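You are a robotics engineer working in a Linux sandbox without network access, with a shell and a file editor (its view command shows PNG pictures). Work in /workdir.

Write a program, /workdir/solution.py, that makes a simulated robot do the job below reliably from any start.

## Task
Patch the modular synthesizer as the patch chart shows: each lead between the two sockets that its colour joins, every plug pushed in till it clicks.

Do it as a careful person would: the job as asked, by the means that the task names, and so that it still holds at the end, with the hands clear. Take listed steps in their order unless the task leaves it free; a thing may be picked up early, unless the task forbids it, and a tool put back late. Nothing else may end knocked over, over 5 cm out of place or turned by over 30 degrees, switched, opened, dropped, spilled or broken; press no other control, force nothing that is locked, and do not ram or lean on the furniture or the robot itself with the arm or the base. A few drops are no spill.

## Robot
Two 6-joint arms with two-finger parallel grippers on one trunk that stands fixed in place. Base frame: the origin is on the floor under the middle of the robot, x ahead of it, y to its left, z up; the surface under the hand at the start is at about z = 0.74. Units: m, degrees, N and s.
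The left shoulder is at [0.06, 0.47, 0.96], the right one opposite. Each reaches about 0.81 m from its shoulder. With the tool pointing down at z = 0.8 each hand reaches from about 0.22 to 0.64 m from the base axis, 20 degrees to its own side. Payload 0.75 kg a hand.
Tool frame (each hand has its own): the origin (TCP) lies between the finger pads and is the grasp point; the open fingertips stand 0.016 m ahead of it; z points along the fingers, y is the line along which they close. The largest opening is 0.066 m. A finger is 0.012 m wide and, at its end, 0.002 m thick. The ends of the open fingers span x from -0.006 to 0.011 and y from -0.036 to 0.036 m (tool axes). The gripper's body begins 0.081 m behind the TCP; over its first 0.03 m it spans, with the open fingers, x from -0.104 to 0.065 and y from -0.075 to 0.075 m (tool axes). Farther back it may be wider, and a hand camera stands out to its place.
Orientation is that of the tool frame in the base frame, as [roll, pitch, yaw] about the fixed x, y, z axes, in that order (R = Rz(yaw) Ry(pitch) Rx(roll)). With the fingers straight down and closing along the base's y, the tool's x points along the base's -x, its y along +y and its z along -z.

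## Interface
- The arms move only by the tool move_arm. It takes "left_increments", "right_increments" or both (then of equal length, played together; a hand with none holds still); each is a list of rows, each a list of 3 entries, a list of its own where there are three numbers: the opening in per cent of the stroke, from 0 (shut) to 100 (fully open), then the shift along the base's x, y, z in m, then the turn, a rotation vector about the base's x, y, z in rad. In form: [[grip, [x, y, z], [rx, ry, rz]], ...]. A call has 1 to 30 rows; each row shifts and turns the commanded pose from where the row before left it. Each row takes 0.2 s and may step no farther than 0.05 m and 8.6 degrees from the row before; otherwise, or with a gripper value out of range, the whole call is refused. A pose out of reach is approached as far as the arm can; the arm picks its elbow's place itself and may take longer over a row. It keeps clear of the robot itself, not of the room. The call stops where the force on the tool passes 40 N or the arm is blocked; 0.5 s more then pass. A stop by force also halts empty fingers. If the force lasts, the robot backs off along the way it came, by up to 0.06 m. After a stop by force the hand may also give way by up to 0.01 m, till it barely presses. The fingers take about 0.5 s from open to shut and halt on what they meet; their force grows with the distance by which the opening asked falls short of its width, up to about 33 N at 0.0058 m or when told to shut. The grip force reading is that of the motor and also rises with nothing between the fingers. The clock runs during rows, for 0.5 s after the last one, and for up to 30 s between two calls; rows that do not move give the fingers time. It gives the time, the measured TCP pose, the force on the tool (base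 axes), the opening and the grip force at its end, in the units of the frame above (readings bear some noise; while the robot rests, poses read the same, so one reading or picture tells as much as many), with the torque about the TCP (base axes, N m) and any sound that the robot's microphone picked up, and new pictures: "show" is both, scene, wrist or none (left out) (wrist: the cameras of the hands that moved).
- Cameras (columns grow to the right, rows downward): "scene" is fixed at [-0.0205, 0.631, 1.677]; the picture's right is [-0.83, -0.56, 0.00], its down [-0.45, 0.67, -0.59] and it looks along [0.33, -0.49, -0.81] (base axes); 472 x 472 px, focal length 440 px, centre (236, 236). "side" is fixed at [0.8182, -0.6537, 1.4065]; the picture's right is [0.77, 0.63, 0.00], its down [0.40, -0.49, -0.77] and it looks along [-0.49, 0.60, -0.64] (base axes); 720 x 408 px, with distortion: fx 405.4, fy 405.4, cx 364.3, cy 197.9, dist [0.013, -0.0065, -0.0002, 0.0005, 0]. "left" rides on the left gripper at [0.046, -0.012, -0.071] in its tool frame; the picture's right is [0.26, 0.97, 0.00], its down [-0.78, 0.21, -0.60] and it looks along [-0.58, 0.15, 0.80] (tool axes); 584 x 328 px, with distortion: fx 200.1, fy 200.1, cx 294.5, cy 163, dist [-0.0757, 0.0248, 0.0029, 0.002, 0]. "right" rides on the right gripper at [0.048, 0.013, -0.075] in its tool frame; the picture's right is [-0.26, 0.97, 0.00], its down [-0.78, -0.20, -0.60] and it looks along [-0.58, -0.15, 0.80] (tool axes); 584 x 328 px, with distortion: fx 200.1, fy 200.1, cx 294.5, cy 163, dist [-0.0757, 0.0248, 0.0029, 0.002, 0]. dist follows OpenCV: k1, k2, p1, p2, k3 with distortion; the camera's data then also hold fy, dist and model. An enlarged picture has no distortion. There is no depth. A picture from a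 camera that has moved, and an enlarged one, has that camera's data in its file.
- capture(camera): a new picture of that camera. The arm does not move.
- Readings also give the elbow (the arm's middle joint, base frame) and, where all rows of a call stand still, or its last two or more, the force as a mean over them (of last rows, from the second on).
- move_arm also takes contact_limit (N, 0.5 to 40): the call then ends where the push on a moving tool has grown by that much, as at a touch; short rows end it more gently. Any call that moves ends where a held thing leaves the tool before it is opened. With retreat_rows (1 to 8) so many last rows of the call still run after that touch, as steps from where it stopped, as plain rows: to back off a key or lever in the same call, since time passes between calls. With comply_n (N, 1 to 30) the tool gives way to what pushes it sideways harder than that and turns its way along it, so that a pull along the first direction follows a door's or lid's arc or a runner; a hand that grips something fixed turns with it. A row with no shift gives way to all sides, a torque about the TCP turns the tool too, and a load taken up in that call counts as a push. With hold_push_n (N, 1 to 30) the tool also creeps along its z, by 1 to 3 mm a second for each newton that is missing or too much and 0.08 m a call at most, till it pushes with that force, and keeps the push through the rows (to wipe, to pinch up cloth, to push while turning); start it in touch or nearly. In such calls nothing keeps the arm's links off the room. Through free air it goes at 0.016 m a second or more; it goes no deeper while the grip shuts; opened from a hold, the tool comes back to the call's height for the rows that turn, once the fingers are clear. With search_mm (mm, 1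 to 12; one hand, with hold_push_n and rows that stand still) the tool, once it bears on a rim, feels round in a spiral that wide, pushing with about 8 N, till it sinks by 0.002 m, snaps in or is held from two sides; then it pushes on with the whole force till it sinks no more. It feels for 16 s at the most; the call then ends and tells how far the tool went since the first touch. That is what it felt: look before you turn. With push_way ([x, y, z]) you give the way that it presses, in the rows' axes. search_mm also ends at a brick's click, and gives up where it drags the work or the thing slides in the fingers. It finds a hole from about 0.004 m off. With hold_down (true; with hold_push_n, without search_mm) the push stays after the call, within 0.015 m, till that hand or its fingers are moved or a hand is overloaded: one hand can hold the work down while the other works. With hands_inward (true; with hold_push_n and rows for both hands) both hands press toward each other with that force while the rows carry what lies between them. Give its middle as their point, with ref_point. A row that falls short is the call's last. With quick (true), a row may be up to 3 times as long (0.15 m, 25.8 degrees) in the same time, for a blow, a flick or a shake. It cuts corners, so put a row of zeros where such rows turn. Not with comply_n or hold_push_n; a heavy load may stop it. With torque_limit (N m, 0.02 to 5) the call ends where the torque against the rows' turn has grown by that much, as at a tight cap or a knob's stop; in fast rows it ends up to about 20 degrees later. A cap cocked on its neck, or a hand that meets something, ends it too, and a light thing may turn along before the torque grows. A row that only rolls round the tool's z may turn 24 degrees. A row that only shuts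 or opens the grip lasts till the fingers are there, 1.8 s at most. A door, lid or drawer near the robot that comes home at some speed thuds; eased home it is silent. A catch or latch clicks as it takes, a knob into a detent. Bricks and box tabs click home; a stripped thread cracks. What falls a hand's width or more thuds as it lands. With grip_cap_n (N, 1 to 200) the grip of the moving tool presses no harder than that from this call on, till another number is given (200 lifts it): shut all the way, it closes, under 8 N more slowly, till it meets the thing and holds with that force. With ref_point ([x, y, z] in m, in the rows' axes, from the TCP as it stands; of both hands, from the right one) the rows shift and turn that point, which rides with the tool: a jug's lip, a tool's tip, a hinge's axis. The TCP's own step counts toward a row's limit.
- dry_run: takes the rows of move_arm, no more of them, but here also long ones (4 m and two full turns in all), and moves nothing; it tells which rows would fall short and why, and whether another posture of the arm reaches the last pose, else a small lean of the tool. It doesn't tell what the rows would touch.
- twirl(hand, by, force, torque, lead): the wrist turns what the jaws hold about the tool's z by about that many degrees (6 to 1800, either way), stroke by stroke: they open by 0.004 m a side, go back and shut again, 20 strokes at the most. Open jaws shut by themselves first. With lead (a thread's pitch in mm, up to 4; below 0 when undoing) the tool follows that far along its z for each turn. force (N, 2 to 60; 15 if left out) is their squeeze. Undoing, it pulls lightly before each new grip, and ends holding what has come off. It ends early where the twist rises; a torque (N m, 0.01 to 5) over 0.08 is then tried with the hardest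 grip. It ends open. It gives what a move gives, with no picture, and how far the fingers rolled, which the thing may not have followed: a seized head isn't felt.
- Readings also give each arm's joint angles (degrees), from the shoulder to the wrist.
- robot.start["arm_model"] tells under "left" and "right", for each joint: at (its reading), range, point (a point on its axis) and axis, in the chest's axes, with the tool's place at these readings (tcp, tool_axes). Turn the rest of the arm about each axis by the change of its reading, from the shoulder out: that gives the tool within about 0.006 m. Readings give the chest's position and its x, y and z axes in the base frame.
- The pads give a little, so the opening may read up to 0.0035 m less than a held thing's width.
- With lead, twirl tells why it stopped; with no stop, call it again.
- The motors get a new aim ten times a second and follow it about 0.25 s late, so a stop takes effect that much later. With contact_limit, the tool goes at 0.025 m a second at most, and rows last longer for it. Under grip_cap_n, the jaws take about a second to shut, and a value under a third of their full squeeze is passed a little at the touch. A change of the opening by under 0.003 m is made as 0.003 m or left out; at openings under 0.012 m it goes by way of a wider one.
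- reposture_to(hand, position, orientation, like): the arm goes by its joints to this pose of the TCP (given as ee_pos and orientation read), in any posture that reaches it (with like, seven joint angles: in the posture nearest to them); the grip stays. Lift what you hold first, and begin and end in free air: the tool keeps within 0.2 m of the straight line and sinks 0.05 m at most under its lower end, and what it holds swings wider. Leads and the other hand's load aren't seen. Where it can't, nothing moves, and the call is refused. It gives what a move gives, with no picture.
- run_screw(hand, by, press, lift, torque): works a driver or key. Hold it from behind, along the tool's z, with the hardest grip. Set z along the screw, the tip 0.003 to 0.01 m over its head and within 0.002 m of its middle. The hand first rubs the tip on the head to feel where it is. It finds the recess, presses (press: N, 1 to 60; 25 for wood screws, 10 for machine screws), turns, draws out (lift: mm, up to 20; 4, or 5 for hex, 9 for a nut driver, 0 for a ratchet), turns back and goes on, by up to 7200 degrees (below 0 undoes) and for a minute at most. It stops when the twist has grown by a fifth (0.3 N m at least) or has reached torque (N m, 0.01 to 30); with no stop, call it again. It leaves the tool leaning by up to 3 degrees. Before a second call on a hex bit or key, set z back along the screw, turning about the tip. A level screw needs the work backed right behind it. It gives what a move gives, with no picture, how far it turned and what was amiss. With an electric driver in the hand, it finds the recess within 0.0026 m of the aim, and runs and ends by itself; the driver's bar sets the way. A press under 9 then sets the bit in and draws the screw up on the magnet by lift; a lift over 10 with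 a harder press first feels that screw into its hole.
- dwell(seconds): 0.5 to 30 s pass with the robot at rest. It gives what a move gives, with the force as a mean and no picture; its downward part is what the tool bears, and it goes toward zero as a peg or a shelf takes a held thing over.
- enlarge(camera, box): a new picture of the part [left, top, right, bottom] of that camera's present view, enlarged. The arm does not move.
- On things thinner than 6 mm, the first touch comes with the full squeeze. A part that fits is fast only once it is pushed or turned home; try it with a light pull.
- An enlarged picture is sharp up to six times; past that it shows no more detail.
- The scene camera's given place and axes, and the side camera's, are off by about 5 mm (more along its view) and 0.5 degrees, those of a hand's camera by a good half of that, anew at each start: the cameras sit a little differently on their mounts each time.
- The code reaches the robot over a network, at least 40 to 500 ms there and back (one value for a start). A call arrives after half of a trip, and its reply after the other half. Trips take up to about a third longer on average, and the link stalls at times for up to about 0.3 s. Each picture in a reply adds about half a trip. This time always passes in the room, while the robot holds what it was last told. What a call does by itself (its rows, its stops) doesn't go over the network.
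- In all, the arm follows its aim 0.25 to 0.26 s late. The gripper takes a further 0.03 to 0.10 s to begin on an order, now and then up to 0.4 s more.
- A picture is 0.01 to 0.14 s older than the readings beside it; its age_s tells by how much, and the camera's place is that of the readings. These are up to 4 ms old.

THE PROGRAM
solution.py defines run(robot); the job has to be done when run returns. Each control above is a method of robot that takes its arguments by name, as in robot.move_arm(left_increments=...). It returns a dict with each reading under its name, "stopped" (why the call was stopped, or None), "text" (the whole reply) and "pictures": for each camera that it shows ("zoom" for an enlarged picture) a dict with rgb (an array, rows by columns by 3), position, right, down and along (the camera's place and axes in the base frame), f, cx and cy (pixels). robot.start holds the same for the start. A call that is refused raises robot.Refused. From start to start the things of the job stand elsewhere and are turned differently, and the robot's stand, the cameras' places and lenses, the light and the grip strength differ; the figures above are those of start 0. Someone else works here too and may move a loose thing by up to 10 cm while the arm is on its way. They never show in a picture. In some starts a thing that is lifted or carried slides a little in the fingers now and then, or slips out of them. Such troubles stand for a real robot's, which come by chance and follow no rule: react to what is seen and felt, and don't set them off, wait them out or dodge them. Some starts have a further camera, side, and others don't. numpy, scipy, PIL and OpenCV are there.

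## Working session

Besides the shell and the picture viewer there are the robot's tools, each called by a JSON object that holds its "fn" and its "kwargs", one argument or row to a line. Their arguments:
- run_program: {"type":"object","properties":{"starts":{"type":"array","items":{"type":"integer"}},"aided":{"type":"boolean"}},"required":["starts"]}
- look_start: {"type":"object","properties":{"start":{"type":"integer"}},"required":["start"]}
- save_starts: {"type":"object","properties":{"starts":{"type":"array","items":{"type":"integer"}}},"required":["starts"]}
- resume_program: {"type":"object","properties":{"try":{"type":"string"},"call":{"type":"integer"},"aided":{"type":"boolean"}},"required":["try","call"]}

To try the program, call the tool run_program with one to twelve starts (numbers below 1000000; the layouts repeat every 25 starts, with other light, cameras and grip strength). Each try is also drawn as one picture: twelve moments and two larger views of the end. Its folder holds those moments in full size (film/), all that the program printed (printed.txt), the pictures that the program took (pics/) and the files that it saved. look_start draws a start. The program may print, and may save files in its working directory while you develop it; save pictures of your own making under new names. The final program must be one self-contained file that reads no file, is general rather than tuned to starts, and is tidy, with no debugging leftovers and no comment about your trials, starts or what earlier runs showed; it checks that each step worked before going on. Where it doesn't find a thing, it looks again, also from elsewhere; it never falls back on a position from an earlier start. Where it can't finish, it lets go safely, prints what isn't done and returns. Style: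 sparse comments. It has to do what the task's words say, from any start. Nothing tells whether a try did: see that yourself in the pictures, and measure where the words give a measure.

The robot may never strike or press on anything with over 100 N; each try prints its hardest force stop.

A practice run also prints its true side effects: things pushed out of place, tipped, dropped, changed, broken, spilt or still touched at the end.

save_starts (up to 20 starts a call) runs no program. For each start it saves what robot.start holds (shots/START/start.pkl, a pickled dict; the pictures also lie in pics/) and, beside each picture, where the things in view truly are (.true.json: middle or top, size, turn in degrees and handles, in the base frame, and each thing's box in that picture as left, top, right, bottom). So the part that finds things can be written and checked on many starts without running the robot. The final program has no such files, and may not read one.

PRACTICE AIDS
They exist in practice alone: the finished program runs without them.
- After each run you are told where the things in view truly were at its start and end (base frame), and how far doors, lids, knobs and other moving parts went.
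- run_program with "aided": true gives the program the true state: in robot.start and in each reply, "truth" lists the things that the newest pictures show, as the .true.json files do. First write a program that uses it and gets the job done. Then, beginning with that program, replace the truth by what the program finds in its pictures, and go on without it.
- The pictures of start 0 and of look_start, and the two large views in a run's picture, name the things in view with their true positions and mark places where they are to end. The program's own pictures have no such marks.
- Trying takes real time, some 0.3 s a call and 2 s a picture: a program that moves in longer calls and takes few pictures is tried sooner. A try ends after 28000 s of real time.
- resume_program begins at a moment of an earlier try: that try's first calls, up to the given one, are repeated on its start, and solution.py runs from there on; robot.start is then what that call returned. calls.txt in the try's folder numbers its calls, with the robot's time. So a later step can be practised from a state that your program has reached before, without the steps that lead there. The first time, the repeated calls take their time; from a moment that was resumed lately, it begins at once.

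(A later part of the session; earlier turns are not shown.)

```bash
cd /workdir; cat src/h_job.py
```

```text
# ---------------------------------------------------------------- the job

# Rising pushes on a plug, with the fingers on its barrel and behind it.
BARREL_FORCES, SHOULDER_FORCES = (7, 12, 17, 20, 23, 25), (6, 14, 20, 25, 29, 32)
MOST_TROUBLES, MOST_TIME = 6, 2400


def shoulder_hold(angle):
    """The fingers shut on the boot, their tips against the back of the barrel."""
    return pose([0.0075, 0, 0.0163]) @ ry(angle) @ pose(0.0183 * Z)


def behind_hold(angle):
    return grasp(angle, BARREL_GRIP, 0.004)


def backed(tool, height):
    """A pose on the way between a socket and the free space over the cables."""
    return pose(0.45 * height * Z) @ tool @ pose(-0.6 * height * Z)


def depth(key):
    """Sockets that are far from the robot and from the panel's sides come first, so that no hand reaches over plugs."""
    return SOCKETS[key][0] - 0.8 * abs(SOCKETS[key][1])


class Job(Handler):
    def __init__(self, robot):
        super().__init__(robot)
        self.patch, self.mate_sought = {}, False
        # The sockets whose plugs have not clicked, with the number of further pushes that they got.
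        self.unclicked = {}

    def plan_insert(self, arm, key, holds=behind_hold):
        """Cost, tool's pose and grip angle for a plug that is home; holds gives the grip for an angle."""
        ring = place(self.seat(key)) - BARREL_END * Z
        others = np.array([place(self.seat(each)) + z * Z for each in self.seated if each != key for z in (0, 0.02, 0.04)] + [Z]) - ring

        def tools(x):
            return self.seat(key) @ rz(x[..., 0]) @ inv(holds(x[..., 1]))

        def cost(x):
            tool = tools(x)
            q, before = arm.solve(tool), arm.solve(backed(tool, 0.19))
            gap = self.clearance(self.body(arm, q, 0.024), without=key)
            sight = unit(place(tool @ arm.mount) + 0.044 * Z - ring)[..., None, :]
            blocked = over(0.018 - np.where(dot(others, sight) > 0, norm(np.cross(others, sight)), 1)).max(-1)
            spare = arm.strain(arm.solve(tools(x - [0, 5 * DEG])))
            return (arm.awkward(q) + arm.awkward(before) + 8 * spare + 300 * over(0.004 - gap) + 40 * blocked
                    + 8 * (x[..., 1] - 25 * DEG) ** 2 + 30 * over(abs(x[..., 1] - 30 * DEG) - 13 * DEG))

        best, value = minimise(cost, [0, 33 * DEG], [np.pi, 15 * DEG], rounds=8, size=100, first=500)
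        note('insert plan', arm.side, key, best / DEG, value, arm.solve(tools(best)) / DEG) #dev
        return value, tools(best), grip_angle(holds(best[1]))

    def stand_by(self, arm, key, tool):
        """Brings the second plug of a lead within its reach of the socket, out of the other hand's way."""
        other, socket = self.other(arm), boot(self.seat(key))
        bodies = [self.body(other, other.solve(backed(tool, height)), 0.03, other.hold) for height in (0, 0.1, 0.19)]
        self.travel(arm, self.plan_carry(arm, socket + [-0.04, 0.2 * arm.sign, 0.15], more=lambda plugs, body: (
            sum(100 * over(0.05 - apart(body, each)) for each in bodies)
            + 60 * over(norm(boot(plugs) - socket) - LEASH + 0.02))))

    def line_up(self, arm, key):
        """The tool's pose with its plug home in the socket, from a picture of both; also the ring's pose and the picture."""
        ring = self.panel @ pose(SOCKETS[key])
        view = self.inspect(arm, [place(ring)])
        if not from_behind(arm.hold):
            raise Failed('the plug has slipped in the fingers')
        seen, share = centre_ring(view, ring, arm.tool @ arm.hold)
        note('ring', place(inv(ring) @ seen) * 1000, share, 'tip', apply(inv(seen), ends(arm.tool @ arm.hold))[1] * 1000) #dev
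        ring = seen if share > 0.3 else ring
        return nearest_roll(ring @ pose(BARREL_END * Z) @ ry(np.pi), arm.hold, arm.tool), ring, view

    def press(self, arm, home, force, sway, advance=0.003):
        """Pushes straight down while rocking the plug, so that no side load jams it; gives the way left to home."""
        height = place(arm.tool - home)[2] - advance
        joints = arm.solve(pose(height * Z) @ home)
        friction = 0.8 * PLAY * np.sign(arm.solve(pose((height - 0.004) * Z) @ home) - joints) * [0, 1, 1, 0, 0, 0]
        turn, radius = np.arange(12) * np.pi / 4, sway * np.array([0.4, 0.8, 1, 1, 1, 1, 0.8, 0.6, 0.5, 0.4, 0.2, 0])
        commands = joints - arm.offset - sag(joints) + friction + arm.yielding(
            joints, vec(radius * np.cos(turn), radius * np.sin(turn), -force, 0, 0, 0))
        commands += np.outer(over(1 - np.arange(1, 13) / 3), arm.command - commands[-1])
        self.drive(arm, commands)
        note('press', force, (place(arm.tool) - place(home)) * 1000, arm.wrench[:3], self.clicks) #dev
        return place(arm.tool - home)[2]

    def lower(self, arm, home, aside, height):
        """Sets the tip of the pin to a height over its ring."""
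        self.glide(arm, pose(aside + (PIN_LENGTH + 0.006) * Z) @ home, 0.04)
        self.settle(arm, pose(aside + (PIN_LENGTH + 0.005) * Z) @ home, 0.0018)
        self.glide(arm, pose(aside + (PIN_LENGTH + height) * Z) @ home, 0.02)

    def sweep(self, arm, home, across, offset, stroke):
        """Shoves a cable off the ring with the pin, lest the barrel pinch it."""
        strokes = np.linspace(0, stroke, 12)
        tools = pose(np.outer(strokes, across) + (PIN_LENGTH + 0.006) * Z) @ home
        free = self.clearance(self.body(arm, arm.solve(tools), hold=arm.hold)) > 0.001
        stroke = strokes[np.r_[free[1:], False].argmin()]
        note('sweep', across, offset * 1000, stroke * 1000) #dev
        self.lower(arm, home, (offset - 0.0075) * across, 0.0003)
        self.glide(arm, pose(stroke * across + (PIN_LENGTH + 0.0003) * Z) @ home, 0.02)
        self.glide(arm, pose(0.014 * Z) @ arm.tool, 0.04)
        self.glide(arm, pose((PIN_LENGTH + 0.014) * Z) @ home, 0.04)

    def enter(self, arm, key):
        """Sets the pin into the socket; gives the tool's pose with the plug home."""
        error, strokes = np.zeros(3), [0.035, 0.025, 0.017]
        for _ in range(8):
            home, ring, view = self.line_up(arm, key)
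            above = pose((PIN_LENGTH + 0.014) * Z - error) @ home
            if norm(ends(arm.tool @ arm.hold) - ends(above @ arm.hold)).max() > 0.007:
                self.glide(arm, above, 0.04)
                home, ring, view = self.line_up(arm, key)
            home = pose(-error) @ home
            cable = cable_on(view, ring, arm.tool @ arm.hold)
            if cable and strokes:
                self.sweep(arm, home, *cable, strokes.pop())
                continue
            self.lower(arm, home, 0, -0.003)
            left = place(arm.tool - home)[2]
            note('down', (place(arm.tool) - place(home)) * 1000, arm.wrench[:3]) #dev
            for _ in range(3):
                before, left = left, self.press(arm, home, 2.5, 2, 0.004)
                if left < PIN_LENGTH - 0.006 or before - left < 0.001:
                    break
            if left < PIN_LENGTH - 0.006:
                return home
            # The tip rests on the ring, which tells its distance from the camera better than a picture does.
            self.relax(arm)
            _, ring, view = self.line_up(arm, key)
            sight = ends(arm.tool @ arm.hold)[1] + PIN_RADIUS * Z - place(view.pose)
            error = sight * ((place(ring) + PIN_RADIUS * Z - place(view.pose))[2] / sight[2] - 1)
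            note('stalled', error * 1000) #dev
            error *= norm(error) < 0.004
            self.glide(arm, pose(0.014 * Z) @ arm.tool, 0.04)
        raise Failed('the pin did not find its socket')

    def withdraw(self, arm):
        """Draws the open hand out from among the cables; it leans over to shed one that hangs on it."""
        start = arm.tool
        for lean in (0, 45 * DEG, -45 * DEG):
            if lean:
                self.glide(arm, backed(start, 0.03) @ rx(lean))
            if self.guarded(arm, backed(start, 0.14) @ rx(lean)):
                return
        raise GiveUp('a cable is caught on the %s hand' % arm.side)

    def push_home(self, arm, key, home, forces):
        clicks, left = self.clicks, np.inf
        try:
            for force in forces + 3 * forces[-1:]:
                before, left = left, self.press(arm, home, force, 4)
                if self.clicks > clicks or left < -0.005 or force == forces[-1] and before - left < 0.0007:
                    break
            low = place(arm.tool)[2] #dev
            self.relax(arm)
            note('rebound', (place(arm.tool)[2] - low) * 1000, force) #dev
        finally:
            if self.clicks > clicks:
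                del self.unclicked[key]
            self.let_go(arm)
            self.withdraw(arm)
        snap(self, place(self.panel) + [-0.05, 0, 0.05], 0.3) #dev

    def approach(self, arm, tool):
        """Goes to the free space over a socket; false if the synthesizer turns out to have moved."""
        above = arm.solve(backed(tool, 0.145))
        if self.panel_moved(arm, self.view(arm, self.travel(arm, above, show='wrist'))):
            return False
        if abs(above - arm.joints).max() > 0.1:
            self.travel(arm, above)
        return True

    def insert(self, arm, key):
        tool = self.plan_insert(arm, key, lambda _: arm.hold)[1]
        if self.other(arm).hold is None:
            self.park(self.other(arm))
        else:
            self.stand_by(self.other(arm), key, tool)
        if not self.approach(arm, tool):
            return
        self.inspect(arm)
        if from_behind(arm.hold):
            self.glide(arm, pose((PIN_LENGTH + 0.014) * Z) @ nearest_roll(self.seat(key), arm.hold, tool))
            checkpoint(self) #dev
            home = self.enter(arm, key)
            self.seated[key], self.unclicked[key] = self.colour, 0
            self.push_home(arm, key, home, BARREL_FORCES)

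    def standing_plug(self, arm, key):
        """How far a plug stands out of its socket, with the picture's score."""
        view, seat = self.zoom(arm, ends(self.seat(key)), 0.025), self.seat(key)
        plug, score = fit_plug(view, self.seated[key], near(seat @ pose(-0.008 * Z)), [0.002, 0.002, 0.03, 0.05, 0.05], True)
        note('stands', key, place(inv(seat) @ plug) * 1000, score) #dev
        return place(plug - seat)[2], score

    def unseat(self, key):
        self.hints[self.seated.pop(key)].append(place(self.seat(key)))
        self.unclicked.pop(key, None)

    def mend(self, key):
        """Pushes on the back of a plug that has not clicked; if that was in vain before, draws it out to begin anew."""
        holds = behind_hold if self.unclicked[key] else shoulder_hold
        plans = [(self.plan_insert(arm, key, holds), arm) for arm in self.arms if arm.hold is None]
        (_, home, _), arm = min(plans, key=lambda plan: plan[0][0])
        if self.other(arm).hold is None:
            self.park(self.other(arm))
        arm.grip = 0.03
        if not self.approach(arm, home):
            return
        self.glide(arm, backed(home, 0.055))
        height, score = self.standing_plug(arm, key)
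        if score < 0.7 or height > PIN_LENGTH - 0.002:
            self.unseat(key)
            raise Failed('the plug does not stand in its socket')
        on_plug = pose((max(height, 0) + 0.003 * (holds is shoulder_hold)) * Z) @ home
        self.glide(arm, on_plug, 0.04)
        self.settle(arm, on_plug, 0.0015)
        if holds is shoulder_hold:
            self.set_grip(arm, 0)
            note('on boot', arm.opening * 1000) #dev
            self.unclicked[key] += 1
            return self.push_home(arm, key, home, SHOULDER_FORCES)
        self.take(arm, pose(max(height, 0) * Z) @ self.seat(key))
        self.unseat(key)
        self.glide(arm, pose((PIN_LENGTH + 0.014) * Z) @ arm.tool, 0.03)
        raise Failed('the plug did not click')

    def choose(self, keys, handy):
        """The plan, arm and socket to go on with; handy is the arm that can get the plug soonest."""
        plans = [(self.plan_insert(arm, key), arm, key) for key in keys for arm in self.arms]
        return min(plans, key=lambda plan: plan[0][0] + (plan[1] is not handy) - 5 * depth(plan[2]))

    def fetch(self, arms, keys, views):
        """Picks up a loose plug: by its pin for the other arm, by its barrel if it has to come back to this one."""
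        plugs, view = self.find(arms, views)
        choices = [(self.plan_pick(arm, plug, clutter=self.clutter(view, plug))[0] + norm(place(plug) - arm.shoulder), arm, plug)
                   for arm in arms for plug in plugs]
        _, arm, plug = min(choices, key=lambda choice: choice[0])
        if self.other(arm).hold is None:
            self.park(self.other(arm))
        self.pick(arm, plug, self.choose(keys, self.other(arm))[1] is not arm)
        if self.other_end(arm) is None:
            self.mate_sought = False
            self.hoist(arm, view)
        else:
            self.travel(arm, self.plan_carry(arm, np.r_[boot(arm.tool @ arm.hold)[:2], self.table + 0.22]), 0.1)
            self.inspect(arm)

    def step(self, keys):
        """Takes the lead in work one move nearer to its open sockets."""
        holders = sorted((arm for arm in self.arms if arm.hold is not None), key=lambda arm: not from_behind(arm.hold))
        if not holders:
            return self.fetch(self.arms, keys, 14)
        holder, other = holders[0], self.other(holders[0])
        if from_behind(holder.hold):
            values = {key: self.plan_insert(holder, key, lambda _: holder.hold)[0] for key in keys}
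            key = min(keys, key=lambda key: values[key] - 5 * depth(key))
            if values[key] < 4:
                # The second plug is picked up before the first goes in and drags it out of reach.
                handy = any(other.sign * (hint - place(self.panel))[1] > 0 for hint in self.hints[self.colour])
                if len(keys) > 1 and other.hold is None and handy and not self.mate_sought:
                    self.mate_sought = True
                    return self.fetch([other], [each for each in keys if each != key], 6)
                return self.insert(holder, key)
        (_, _, angle), arm, _ = self.choose(keys, other if by_pin(holder.hold) else holder)
        if other.hold is not None:
            self.put_down(other)
        elif arm is other and by_pin(holder.hold):
            self.hand_over(holder, behind_hold(angle))
        elif arm is holder and not by_pin(holder.hold):
            self.hand_over(holder, grasp(-80 * DEG, PIN_GRIP + 0.001, 0.008))
        else:
            self.put_down(holder)

    def recover(self, start_over):
        """Gets the hands out of contact, and empties those whose grip is in doubt."""
        self.call('dwell', seconds=0.5)
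        for arm in self.arms:
            if arm.hold is not None and arm.opening < 0.0015:
                arm.hold = None
                self.hints[self.colour].append(place(arm.tool))
            if arm.hold is None and arm.grip < 0.01:
                self.set_grip(arm, 0.026)
            with suppress(Unreachable):
                if self.clearance(self.standing(arm)) < 0.02:
                    self.glide(arm, pose(0.04 * Z) @ arm.tool)
            with suppress(Unreachable):
                if min(self.clearance(self.standing(arm)) - 0.02, self.headroom(self.standing(arm))) < 0:
                    self.glide(arm, backed(arm.tool, 0.09), 0.05)
        for arm in self.arms:
            if arm.hold is not None and (start_over or arm.unsure):
                self.put_down(arm)

    def patch_lead(self, colour):
        self.colour, self.mate_sought, troubles, pending = colour, False, 0, False
        for _ in range(24):
            if self.time > MOST_TIME:
                raise GiveUp('it takes too long')
            keys = [key for key in self.patch[colour] if key not in self.seated]
            loose = [key for key in self.patch[colour] if key in self.unclicked]
            try:
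                if pending:
                    self.recover(troubles % 3 == 0)
                    pending = False
                if troubles >= MOST_TROUBLES or not keys + loose:
                    break
                checkpoint(self) #dev
                self.mend(loose[0]) if loose else self.step(keys)
            except Failed as trouble:
                print('%s lead: %s' % (colour, trouble))
                note('TROUBLE', trouble) #dev
                snap(self, place(self.panel), 0.5) #dev
                troubles, pending = troubles + 1, True
                if troubles > MOST_TROUBLES + 1:
                    break
        self.empty_hands()

    def empty_hands(self):
        for arm in self.arms:
            if arm.hold is not None:
                try:
                    self.put_down(arm)
                except Failed:
                    arm.hold = None
                    self.set_grip(arm, 0.026)

    def review(self):
        """Looks whether each plug still stands home in its socket."""
        sightings = {key: (0, 0) for key in self.seated}
        for arm in self.arms:
            self.park(self.other(arm))
            arm.grip, point = STROKE, apply(self.panel, [[-0.02, 0.05 * arm.sign, 0.02]])[0]
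            for swing, tilt in ((0, 40), (-25, 25)):
                azimuth = np.arctan2(*(point - arm.shoulder)[1::-1]) + swing * DEG * arm.sign
                view = self.look(arm, point, 0.25, azimuth=azimuth, tilt=tilt * DEG)
                rings = find_rings(view, self.panel, (0.08, 0.17))
                note('review', [key for key in SOCKETS if len(rings) and norm(rings - SOCKETS[key]).min() < 0.003]) #dev
                for key in [key for key in self.seated if SOCKETS[key][1] * arm.sign > -0.01]:
                    if len(rings) and norm(rings - SOCKETS[key]).min() < 0.003:
                        self.unseat(key)
                    elif sightings[key][0] < 1.2 or sightings[key][1] > 0.0035:
                        sightings[key] = max(sightings[key], self.standing_plug(arm, key)[::-1])
        for key in self.seated:
            if sightings[key][0] > 1.1 and sightings[key][1] > 0.005:
                self.unclicked.setdefault(key, 0)

    def missing(self):
        return [colour for colour, keys in self.patch.items() if any(key not in self.seated or key in self.unclicked for key in keys)]

    def work(self):
        for _ in range(3):
            try:
                self.calibrate()
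                self.patch = self.read_chart()
                break
            except Failed as trouble:
                print('Looking again: %s.' % trouble)
                note('TROUBLE', trouble) #dev
        for _ in range(3):
            for colour in sorted(self.missing(), key=lambda colour: sorted(-depth(key) for key in self.patch[colour])):
                self.patch_lead(colour)
            self.review()
            if not self.missing():
                break

    def finish(self):
        self.empty_hands()
        for arm in self.arms:
            self.park(arm)


def run(robot):
    job = Job(robot)
    for stage in (job.work, job.finish):
        try:
            stage()
        except (Failed, GiveUp) as trouble:
            print('Stopped: %s.' % trouble)
    missing = job.missing() if job.patch else list(COLOURS)
    print('Not patched: %s.' % ', '.join(missing) if missing else 'All leads are patched.')
```

```bash
cd /workdir; cat src/e_rig.py
```

```text
# ---------------------------------------------------------------- moving and looking

STAND_FRONT, STAND_TOP = 0.19, 0.835
# How far plugged cables arch beyond their sockets, and the pull that tells of a caught one.
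LOOP, GUARD = np.array([0.12, 0.12, 0.105]), 7


class Rig:
    """The two arms and what they have to keep clear of."""

    def __init__(self, robot):
        self.robot = robot
        self.left, self.right = self.arms = [Arm(robot.start, side) for side in ('left', 'right')]
        self.panel = pose([0.48, 0, 0.8])
        self.chart = None
        self.seated = {}
        self.colour = None
        self.clicks, self.time = 0, 0

    @property
    def table(self):
        return place(self.panel)[2] - PANEL_HEIGHT

    def other(self, arm):
        return self.right if arm is self.left else self.left

    def call(self, name, **arguments):
        try:
            reply = getattr(self.robot, name)(**arguments)
        except self.robot.Refused as refusal:
            raise Failed('%s was refused: %s' % (name, refusal))
        self.clicks += any('snap' in line or 'click' in line for line in reply['text'].split('\n') if line.startswith('heard'))
        if 'left_ee_pos' in reply:
            self.time = reply['time']
            for arm in self.arms:
                arm.read(reply)
        return reply

    def room(self, points, without=None):
        """Distance from points to the table, the synthesizer with its knobs and plugs, the chart and the robot's stand."""
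        local = (points - place(self.panel)) @ self.panel[:3, :3]
        gap = np.minimum(points[..., 2] - self.table, box_distance(local, CASE_LOW, CASE_HIGH))
        posts = [(knob, 0.011, 0.017) for knob in KNOBS]
        posts += [(SOCKETS[key], BARREL_RADIUS, 0.052) for key in self.seated if key != without]
        near = gap < 0.11
        close, least = local[near], gap[near]
        for foot, radius, height in posts:
            aside = np.hypot(close[:, 0] - foot[0], close[:, 1] - foot[1]) - radius
            above = close[:, 2] - height
            least = np.minimum(least, np.hypot(over(aside), over(above)) + np.minimum(np.maximum(aside, above), 0))
        gap[near] = least
        stand = np.hypot(over(points[..., 0] - STAND_FRONT), over(points[..., 2] - STAND_TOP))
        return np.minimum.reduce([gap, stand, self.chart_distance(points)])

    def chart_distance(self, points):
        sheet = pose([0.55, 0, self.table]) @ ry(-CHART_LEAN) if self.chart is None else self.chart
        local = (points - place(sheet)) @ sheet[:3, :3]
        return box_distance(local, np.array([-0.2, -CHART_HALF_WIDTH, -0.25]), np.array([CHART_HEIGHT, CHART_HALF_WIDTH, 0.003]))

    def body(self, arm, joints, opening=None, hold=None):
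        points, radii = arm.balls(joints, arm.opening if opening is None else opening)
        radii = radii + np.minimum(0.3 * radii, 0.006)
        if hold is not None:
            points = np.concatenate([points, apply(arm.forward(joints) @ hold, PLUG_BALLS[:, :3])], -2)
            radii = np.r_[radii, PLUG_BALLS[:, 3]]
        return points, radii

    def clearance(self, body, against=None, without=None):
        points, radii = body
        gap = (self.room(points, without) - radii).min(-1)
        return gap if against is None else np.minimum(gap, apart(body, against))

    def headroom(self, body):
        """Distance from a body to the space through which the plugged cables arch."""
        points, radii = body
        sockets = np.array([SOCKETS[key] for key in self.seated] or [-Z])
        local = (points - place(self.panel)) @ self.panel[:3, :3]
        return (box_distance(local, sockets.min(0) - LOOP, sockets.max(0) + LOOP) - radii).min(-1)

    def standing(self, arm):
        return self.body(arm, arm.joints, hold=arm.hold)

    def drive(self, arm, commands, show='none', **options):
        commands = np.clip(commands, *JOINT_STOPS)
        rows = arm.rows(commands)
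        for first in range(0, len(rows), 30):
            reply = self.call('move_arm', show=show if first + 30 >= len(rows) else 'none',
                              **{arm.side + '_increments': rows[first:first + 30]}, **options)
            if reply['stopped'] or 'out of reach' in reply['text']:
                for each in self.arms:
                    each.command, each.adrift = each.reading - sag(each.joints), True
                raise Stopped('the %s arm fell short: %s' % (arm.side, reply['stopped'] or 'out of reach'))
        arm.command = commands[-1]
        return reply

    def resync(self, arm):
        """Sets the commanded pose anew, since a stop leaves it unknown."""
        command, arm.adrift = np.clip(arm.reading - sag(arm.joints), *JOINT_STOPS), False
        tool = arm.forward(command)
        self.call('reposture_to', hand=arm.side, position=place(tool).tolist(), like=list(arm.angles),
                  orientation=Rotation.from_matrix(tool[:3, :3]).as_euler('xyz', degrees=True).tolist())
        note('resync', arm.side, (arm.reading - sag(arm.joints) - command) / DEG) #dev
        arm.command = command

    def follow(self, arm, path, speed=0.2, **options):
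        reply = self.drive(arm, arm.commands(path, speed), **options)
        note('   miss', arm.side, between(arm.forward(path[-1]), arm.tool)[:3] * 1000, (path[-1] - arm.joints) / DEG, arm.wrench[:3]) #dev
        return reply

    def relax(self, arm):
        self.drive(arm, np.linspace(arm.command, arm.reading - sag(arm.joints), 5)[[1, 2, 3, 4, 4]])

    def glide(self, arm, tool, speed=0.08, **options):
        """A straight move of the tool."""
        start = arm.tool
        path = arm.solve(start @ nudge(np.linspace(0, 1, 21)[1:, None] * between(start, tool)))
        if path[:, 2].min() < 8 * DEG or abs(np.diff(np.vstack([arm.joints, path]), axis=0)).max() > 0.5:
            raise Unreachable('a straight move is out of reach')
        return self.follow(arm, path, speed, **options)

    def settle(self, arm, tool, tolerance):
        miss = between(arm.tool, tool)
        if norm(miss[:3]) > tolerance or norm(miss[3:]) > 1.5 * DEG:
            self.glide(arm, tool, 0.05)

    def guarded(self, arm, tool):
        """Whether a glide got through with no cable holding the hand back; friction stops it too, but not twice in a place."""
        stop = np.zeros(3)
        for _ in range(8):
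            try:
                self.glide(arm, tool, contact_limit=GUARD)
                return True
            except Stopped:
                note('guard', arm.side, place(arm.tool) * 1000, arm.wrench[:3]) #dev
                if norm(place(arm.tool) - stop) < 0.015:
                    break
                stop = place(arm.tool)
        return False

    def set_grip(self, arm, opening):
        arm.grip = opening
        self.drive(arm, np.array([arm.command] * 2))

    def other_end(self, arm=None):
        """Where the lead in work is plugged in or held, other than by this arm; None if nowhere."""
        plugs = [each.tool @ each.hold for each in self.arms if each is not arm and each.hold is not None]
        plugs += [self.seat(key) for key, colour in self.seated.items() if colour == self.colour]
        return boot(plugs[0]) if plugs else None

    def seat(self, key):
        return self.panel @ pose(SOCKETS[key] + BARREL_END * Z) @ ry(np.pi)

    def route(self, arm, goal):
        start, against, tether = arm.joints, self.standing(self.other(arm)), self.other_end(arm)
        opening = max(arm.opening, arm.grip)

        def paths(bends, count):
            t = np.linspace(0, 1, count + 1)[1:, None]
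            return (start + t * (goal - start) + 3 * t * (1 - t) ** 2 * bends[..., None, :6]
                    + 3 * t * t * (1 - t) * bends[..., None, 6:])

        def gaps(joints):
            body = self.body(arm, joints, opening, arm.hold)
            return vec(self.clearance(body, against), self.headroom(body))

        ends = np.minimum(gaps(np.array([start, goal])), 0.035)
        share = np.linspace(0, 1, 21)[1:, None]
        span = max(abs(goal - start).max(), 0.02) * 0.08
        wanted = np.minimum(0.035, np.minimum(ends[0] + share * span, ends[1] + (1 - share) * span)) - 0.002
        allowed = max(arm.strain(start), arm.strain(goal)) + 0.01

        def faults(bends):
            joints = paths(bends, 20)
            out = over(wanted - gaps(joints)).max(-2) @ [1, 0.4] + 0.1 * over(arm.strain(joints) - allowed).max(-1)
            if tether is not None and arm.hold is not None:
                reach = norm(boot(arm.forward(joints) @ arm.hold) - tether)
                out += over(reach - np.maximum(reach[..., [0, -1]].max(-1, keepdims=True), LEASH)).max(-1) * 0.3
            return out

        bends = np.zeros(12)
        if faults(bends) > 0.004:
            bends, _ = minimise(lambda b: 100 * faults(b) + 0.3 * norm(b * np.tile([1, 1, 1, 0.4, 0.4, 0.2], 2)),
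                                bends, np.full(12, 0.7), rounds=12, size=50, first=150)
            if gaps(paths(bends, 40))[:, 0].min() < min(ends[:, 0].min(), 0.004) - 0.004:
                raise Unreachable('no free way for the %s arm' % arm.side)
        return paths(bends, 40)

    def travel(self, arm, goal, speed=None, **options):
        if arm.adrift:
            self.resync(arm)
        return self.follow(arm, self.route(arm, goal), speed or (0.2 if arm.hold is None else 0.15), **options)

    def view(self, arm, reply=None):
        reply = reply or self.call('capture', camera=arm.side)
        return View(reply['pictures'][arm.side], arm.tool @ arm.mount, arm.cast)

    def zoom(self, arm, points, margin):
        """An enlarged picture from a hand's camera that takes in the points."""
        camera, lens = arm.tool @ arm.mount, arm.lens
        pixels = np.nan_to_num(lens.project(np.reshape(points, (-1, 3)), camera))
        pad = lens.f[0] * margin / norm(np.reshape(points, (-1, 3)) - place(camera)).min()
        half = np.minimum(np.maximum(np.ptp(pixels, axis=0) / 2 + pad, lens.size / 12), lens.size / 2 - 1)
        middle = np.clip((pixels.min(0) + pixels.max(0)) / 2, half, lens.size - 1 - half)
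        box = np.r_[middle - half, middle + half].round().astype(int).tolist()
        return View(self.call('enlarge', camera=arm.side, box=box)['pictures']['zoom'], camera, arm.cast)

    def viewpoint(self, arm, point, distance, azimuth=None, tilt=25 * DEG, roll=0.0, aim=-13 * DEG):
        """Joint angles from which the hand's camera sees a point, the tool about as azimuth, tilt and roll say."""
        if azimuth is None:
            azimuth = np.arctan2(*(point - arm.shoulder)[1::-1])
        wish, against = np.array([azimuth, tilt, roll, distance]), self.standing(self.other(arm))

        def joints(x):
            return arm.solve(pose(point) @ rz(x[..., 0]) @ ry(np.pi - x[..., 1]) @ rz(x[..., 2])
                             @ pose(-place(arm.mount) - x[..., 3:] * vec(np.sin(aim), 0, np.cos(aim))))

        def cost(x):
            q = joints(x)
            body = self.body(arm, q, max(arm.opening, arm.grip), arm.hold)
            return (30 * arm.strain(q) + 300 * over(0.025 - self.clearance(body, against)) + 50 * over(0.02 - self.headroom(body))
                    + (((x - wish) * [1, 1.5, 0.7, 8]) ** 2).sum(-1))

        best, _ = minimise(cost, wish, [1.2, 0.7, 1.5, 0.6 * distance], rounds=8, size=100, first=400)
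        if arm.strain(joints(best)) > 0.02:
            raise Unreachable('no view for the %s hand' % arm.side)
        return joints(best)

    def look(self, arm, point, distance, **wish):
        return self.view(arm, self.travel(arm, self.viewpoint(arm, point, distance, **wish), show='wrist'))

    def park(self, arm):
        goal = arm.solve(pose(arm.shoulder + [0.3, -0.04 * arm.sign, 0]) @ ry(np.pi))
        if abs(goal - arm.joints).max() > 0.05:
            self.travel(arm, goal)

    def level(self, view, camera):
        """The panel's pose on the table, from a camera's pose in its frame."""
        panel = view.pose @ inv(camera)
        ray = place(panel) - place(view.pose)
        middle = place(panel) + ray * (place(self.panel)[2] - place(panel)[2]) / ray[2]
        return pose(middle) @ rz(np.arctan2(panel[1, 0], panel[0, 0]))

    def glimpse(self):
        """A rough place of the panel, from the fixed camera."""
        picture = self.call('capture', camera='scene')['pictures']['scene']
        view = View(picture, camera_pose(picture))
        sighting = sight_panel(view, self.panel)
        if sighting:
            self.panel = self.level(view, sighting[0])

    def panel_moved(self, arm, view):
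        """Whether the synthesizer has left its place; if so, it is found again."""
        rings = find_rings(view, self.panel, (0.08, 0.17))
        note('rings', len(rings), (norm(RINGS[:, None] - rings).min(0) < 0.004).sum()) #dev
        if (norm(RINGS[:, None] - rings).min(0) < 0.004).sum() > max(1, len(rings) / 2):
            return False
        for distance in (0.24, 0.3):
            view = self.look(arm, place(self.panel), distance)
            sighting = sight_panel(view, self.panel)
            if sighting:
                panel = self.level(view, sighting[0])
                if norm(apply(panel, RINGS) - apply(self.panel, RINGS)).max() > 0.004:
                    self.panel = panel
                    return True
                break
        return False

    def read_chart(self):
        point, marks = np.array([0.76, place(self.panel)[1], self.table + 0.1]), {}
        for arm, distance, tilt, aside in ((self.left, 0.5, 45, 0), (self.right, 0.42, 35, 0), (self.left, 0.38, 25, 0.15),
                                           (self.right, 0.45, 45, -0.15), (self.left, 0.33, 30, 0), (self.right, 0.33, 15, 0)):
            arm.grip = 0.012
            view = self.look(arm, point + aside * Y * (self.chart is None), distance, tilt=tilt * DEG, aim=-14 * DEG)
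            chart = find_chart(view, self.table)
            if chart is not None:
                self.chart, point = chart, apply(chart, CHART_DOTS[:len(RINGS)]).mean(0)
                marks.update(read_chart(view, chart))
            self.park(arm)
            patch = {colour: [key for key in marks if marks[key] == colour] for colour in COLOURS}
            note('chart', None if chart is None else place(chart), patch) #dev
            if all(len(keys) == 2 for keys in patch.values()):
                return patch
            marks = {key: colour for key, colour in marks.items() if len(patch[colour]) <= 2}
        raise Failed('the chart could not be read')

    def calibrate(self):
        for arm in self.arms:
            self.park(arm)
        self.glimpse()
        calibration = Calibration(self.arms, self.panel)
        for arm in self.arms:
            for shift in ([0.45, 0.03, -0.06], [0.5, 0.1, -0.08], [0.4, -0.05, -0.04]):
                tool = pose(arm.shoulder + np.multiply(shift, [1, arm.sign, 1])) @ ry(190 * DEG)
                picture = self.travel(arm, arm.solve(tool), show='wrist')['pictures'][arm.side]
                arm.cast = colour_cast(picture['rgb'])
                edges = finger_edges(View(picture, arm.given_mount), arm.opening)
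                if edges and len(edges[0]) > 45:
                    calibration.edges.append((arm, *edges))
                    break
            calibration.solve()
            arm.grip, seen = 0.012, 0
            for aside, distance, swing, tilt, roll in SURVEY:
                point = apply(self.panel, [[-0.02, aside * arm.sign, 0]])[0]
                azimuth = np.arctan2(*(point - arm.shoulder)[1::-1]) + swing * DEG * arm.sign
                try:
                    view = self.look(arm, point, distance, azimuth=azimuth, tilt=tilt * DEG, roll=roll * DEG * arm.sign)
                except Unreachable:
                    continue
                sighting = sight_panel(view, self.panel, 6 if seen > 1 else 8)
                if sighting and (seen < 2 or norm(place(self.panel @ sighting[0]) - place(view.pose)) < 0.015):
                    calibration.sightings.append((arm, arm.reading, *sighting))
                    self.panel, seen = calibration.solve(), seen + 1
                if seen == 7:
                    break
            if seen < 4:
                raise Failed('the panel was not found')
            self.park(arm)
        note('calibrated', np.sort(abs(calibration.misfit(calibration.values)[28:28 + 6 * len(calibration.sightings)]))[[-1, -5, -15]]) #dev


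# Views of the panel: place along it, distance, and the tool's swing, tilt and roll.
SURVEY = [(0, 0.33, 0, 25, 0), (0, 0.27, 0, 35, 50), (0.04, 0.2, 25, 30, -50), (0.04, 0.22, 0, 25, -130),
          (0, 0.19, 0, 30, 0), (0.05, 0.2, -25, 20, 90), (0, 0.21, -10, 35, 140), (0, 0.38, 0, 30, 20), (0.05, 0.25, 15, 15, 0),
          (0, 0.25, -15, 35, -30), (-0.03, 0.28, 0, 45, 30), (0.03, 0.18, 10, 30, 40)]


def bulk(body):
    """A body without its fingers."""
    return body[0][..., 2 * len(FINGER_BALLS):, :], body[1][2 * len(FINGER_BALLS):]


def apart(body, other):
    (a, a_radii), (b, b_radii) = body, other
    squares = dot(a, a)[..., :, None] + dot(b, b)[..., None, :] - 2 * a @ np.swapaxes(b, -1, -2)
    return (np.sqrt(over(squares)) - a_radii[:, None] - b_radii).min((-1, -2))
```

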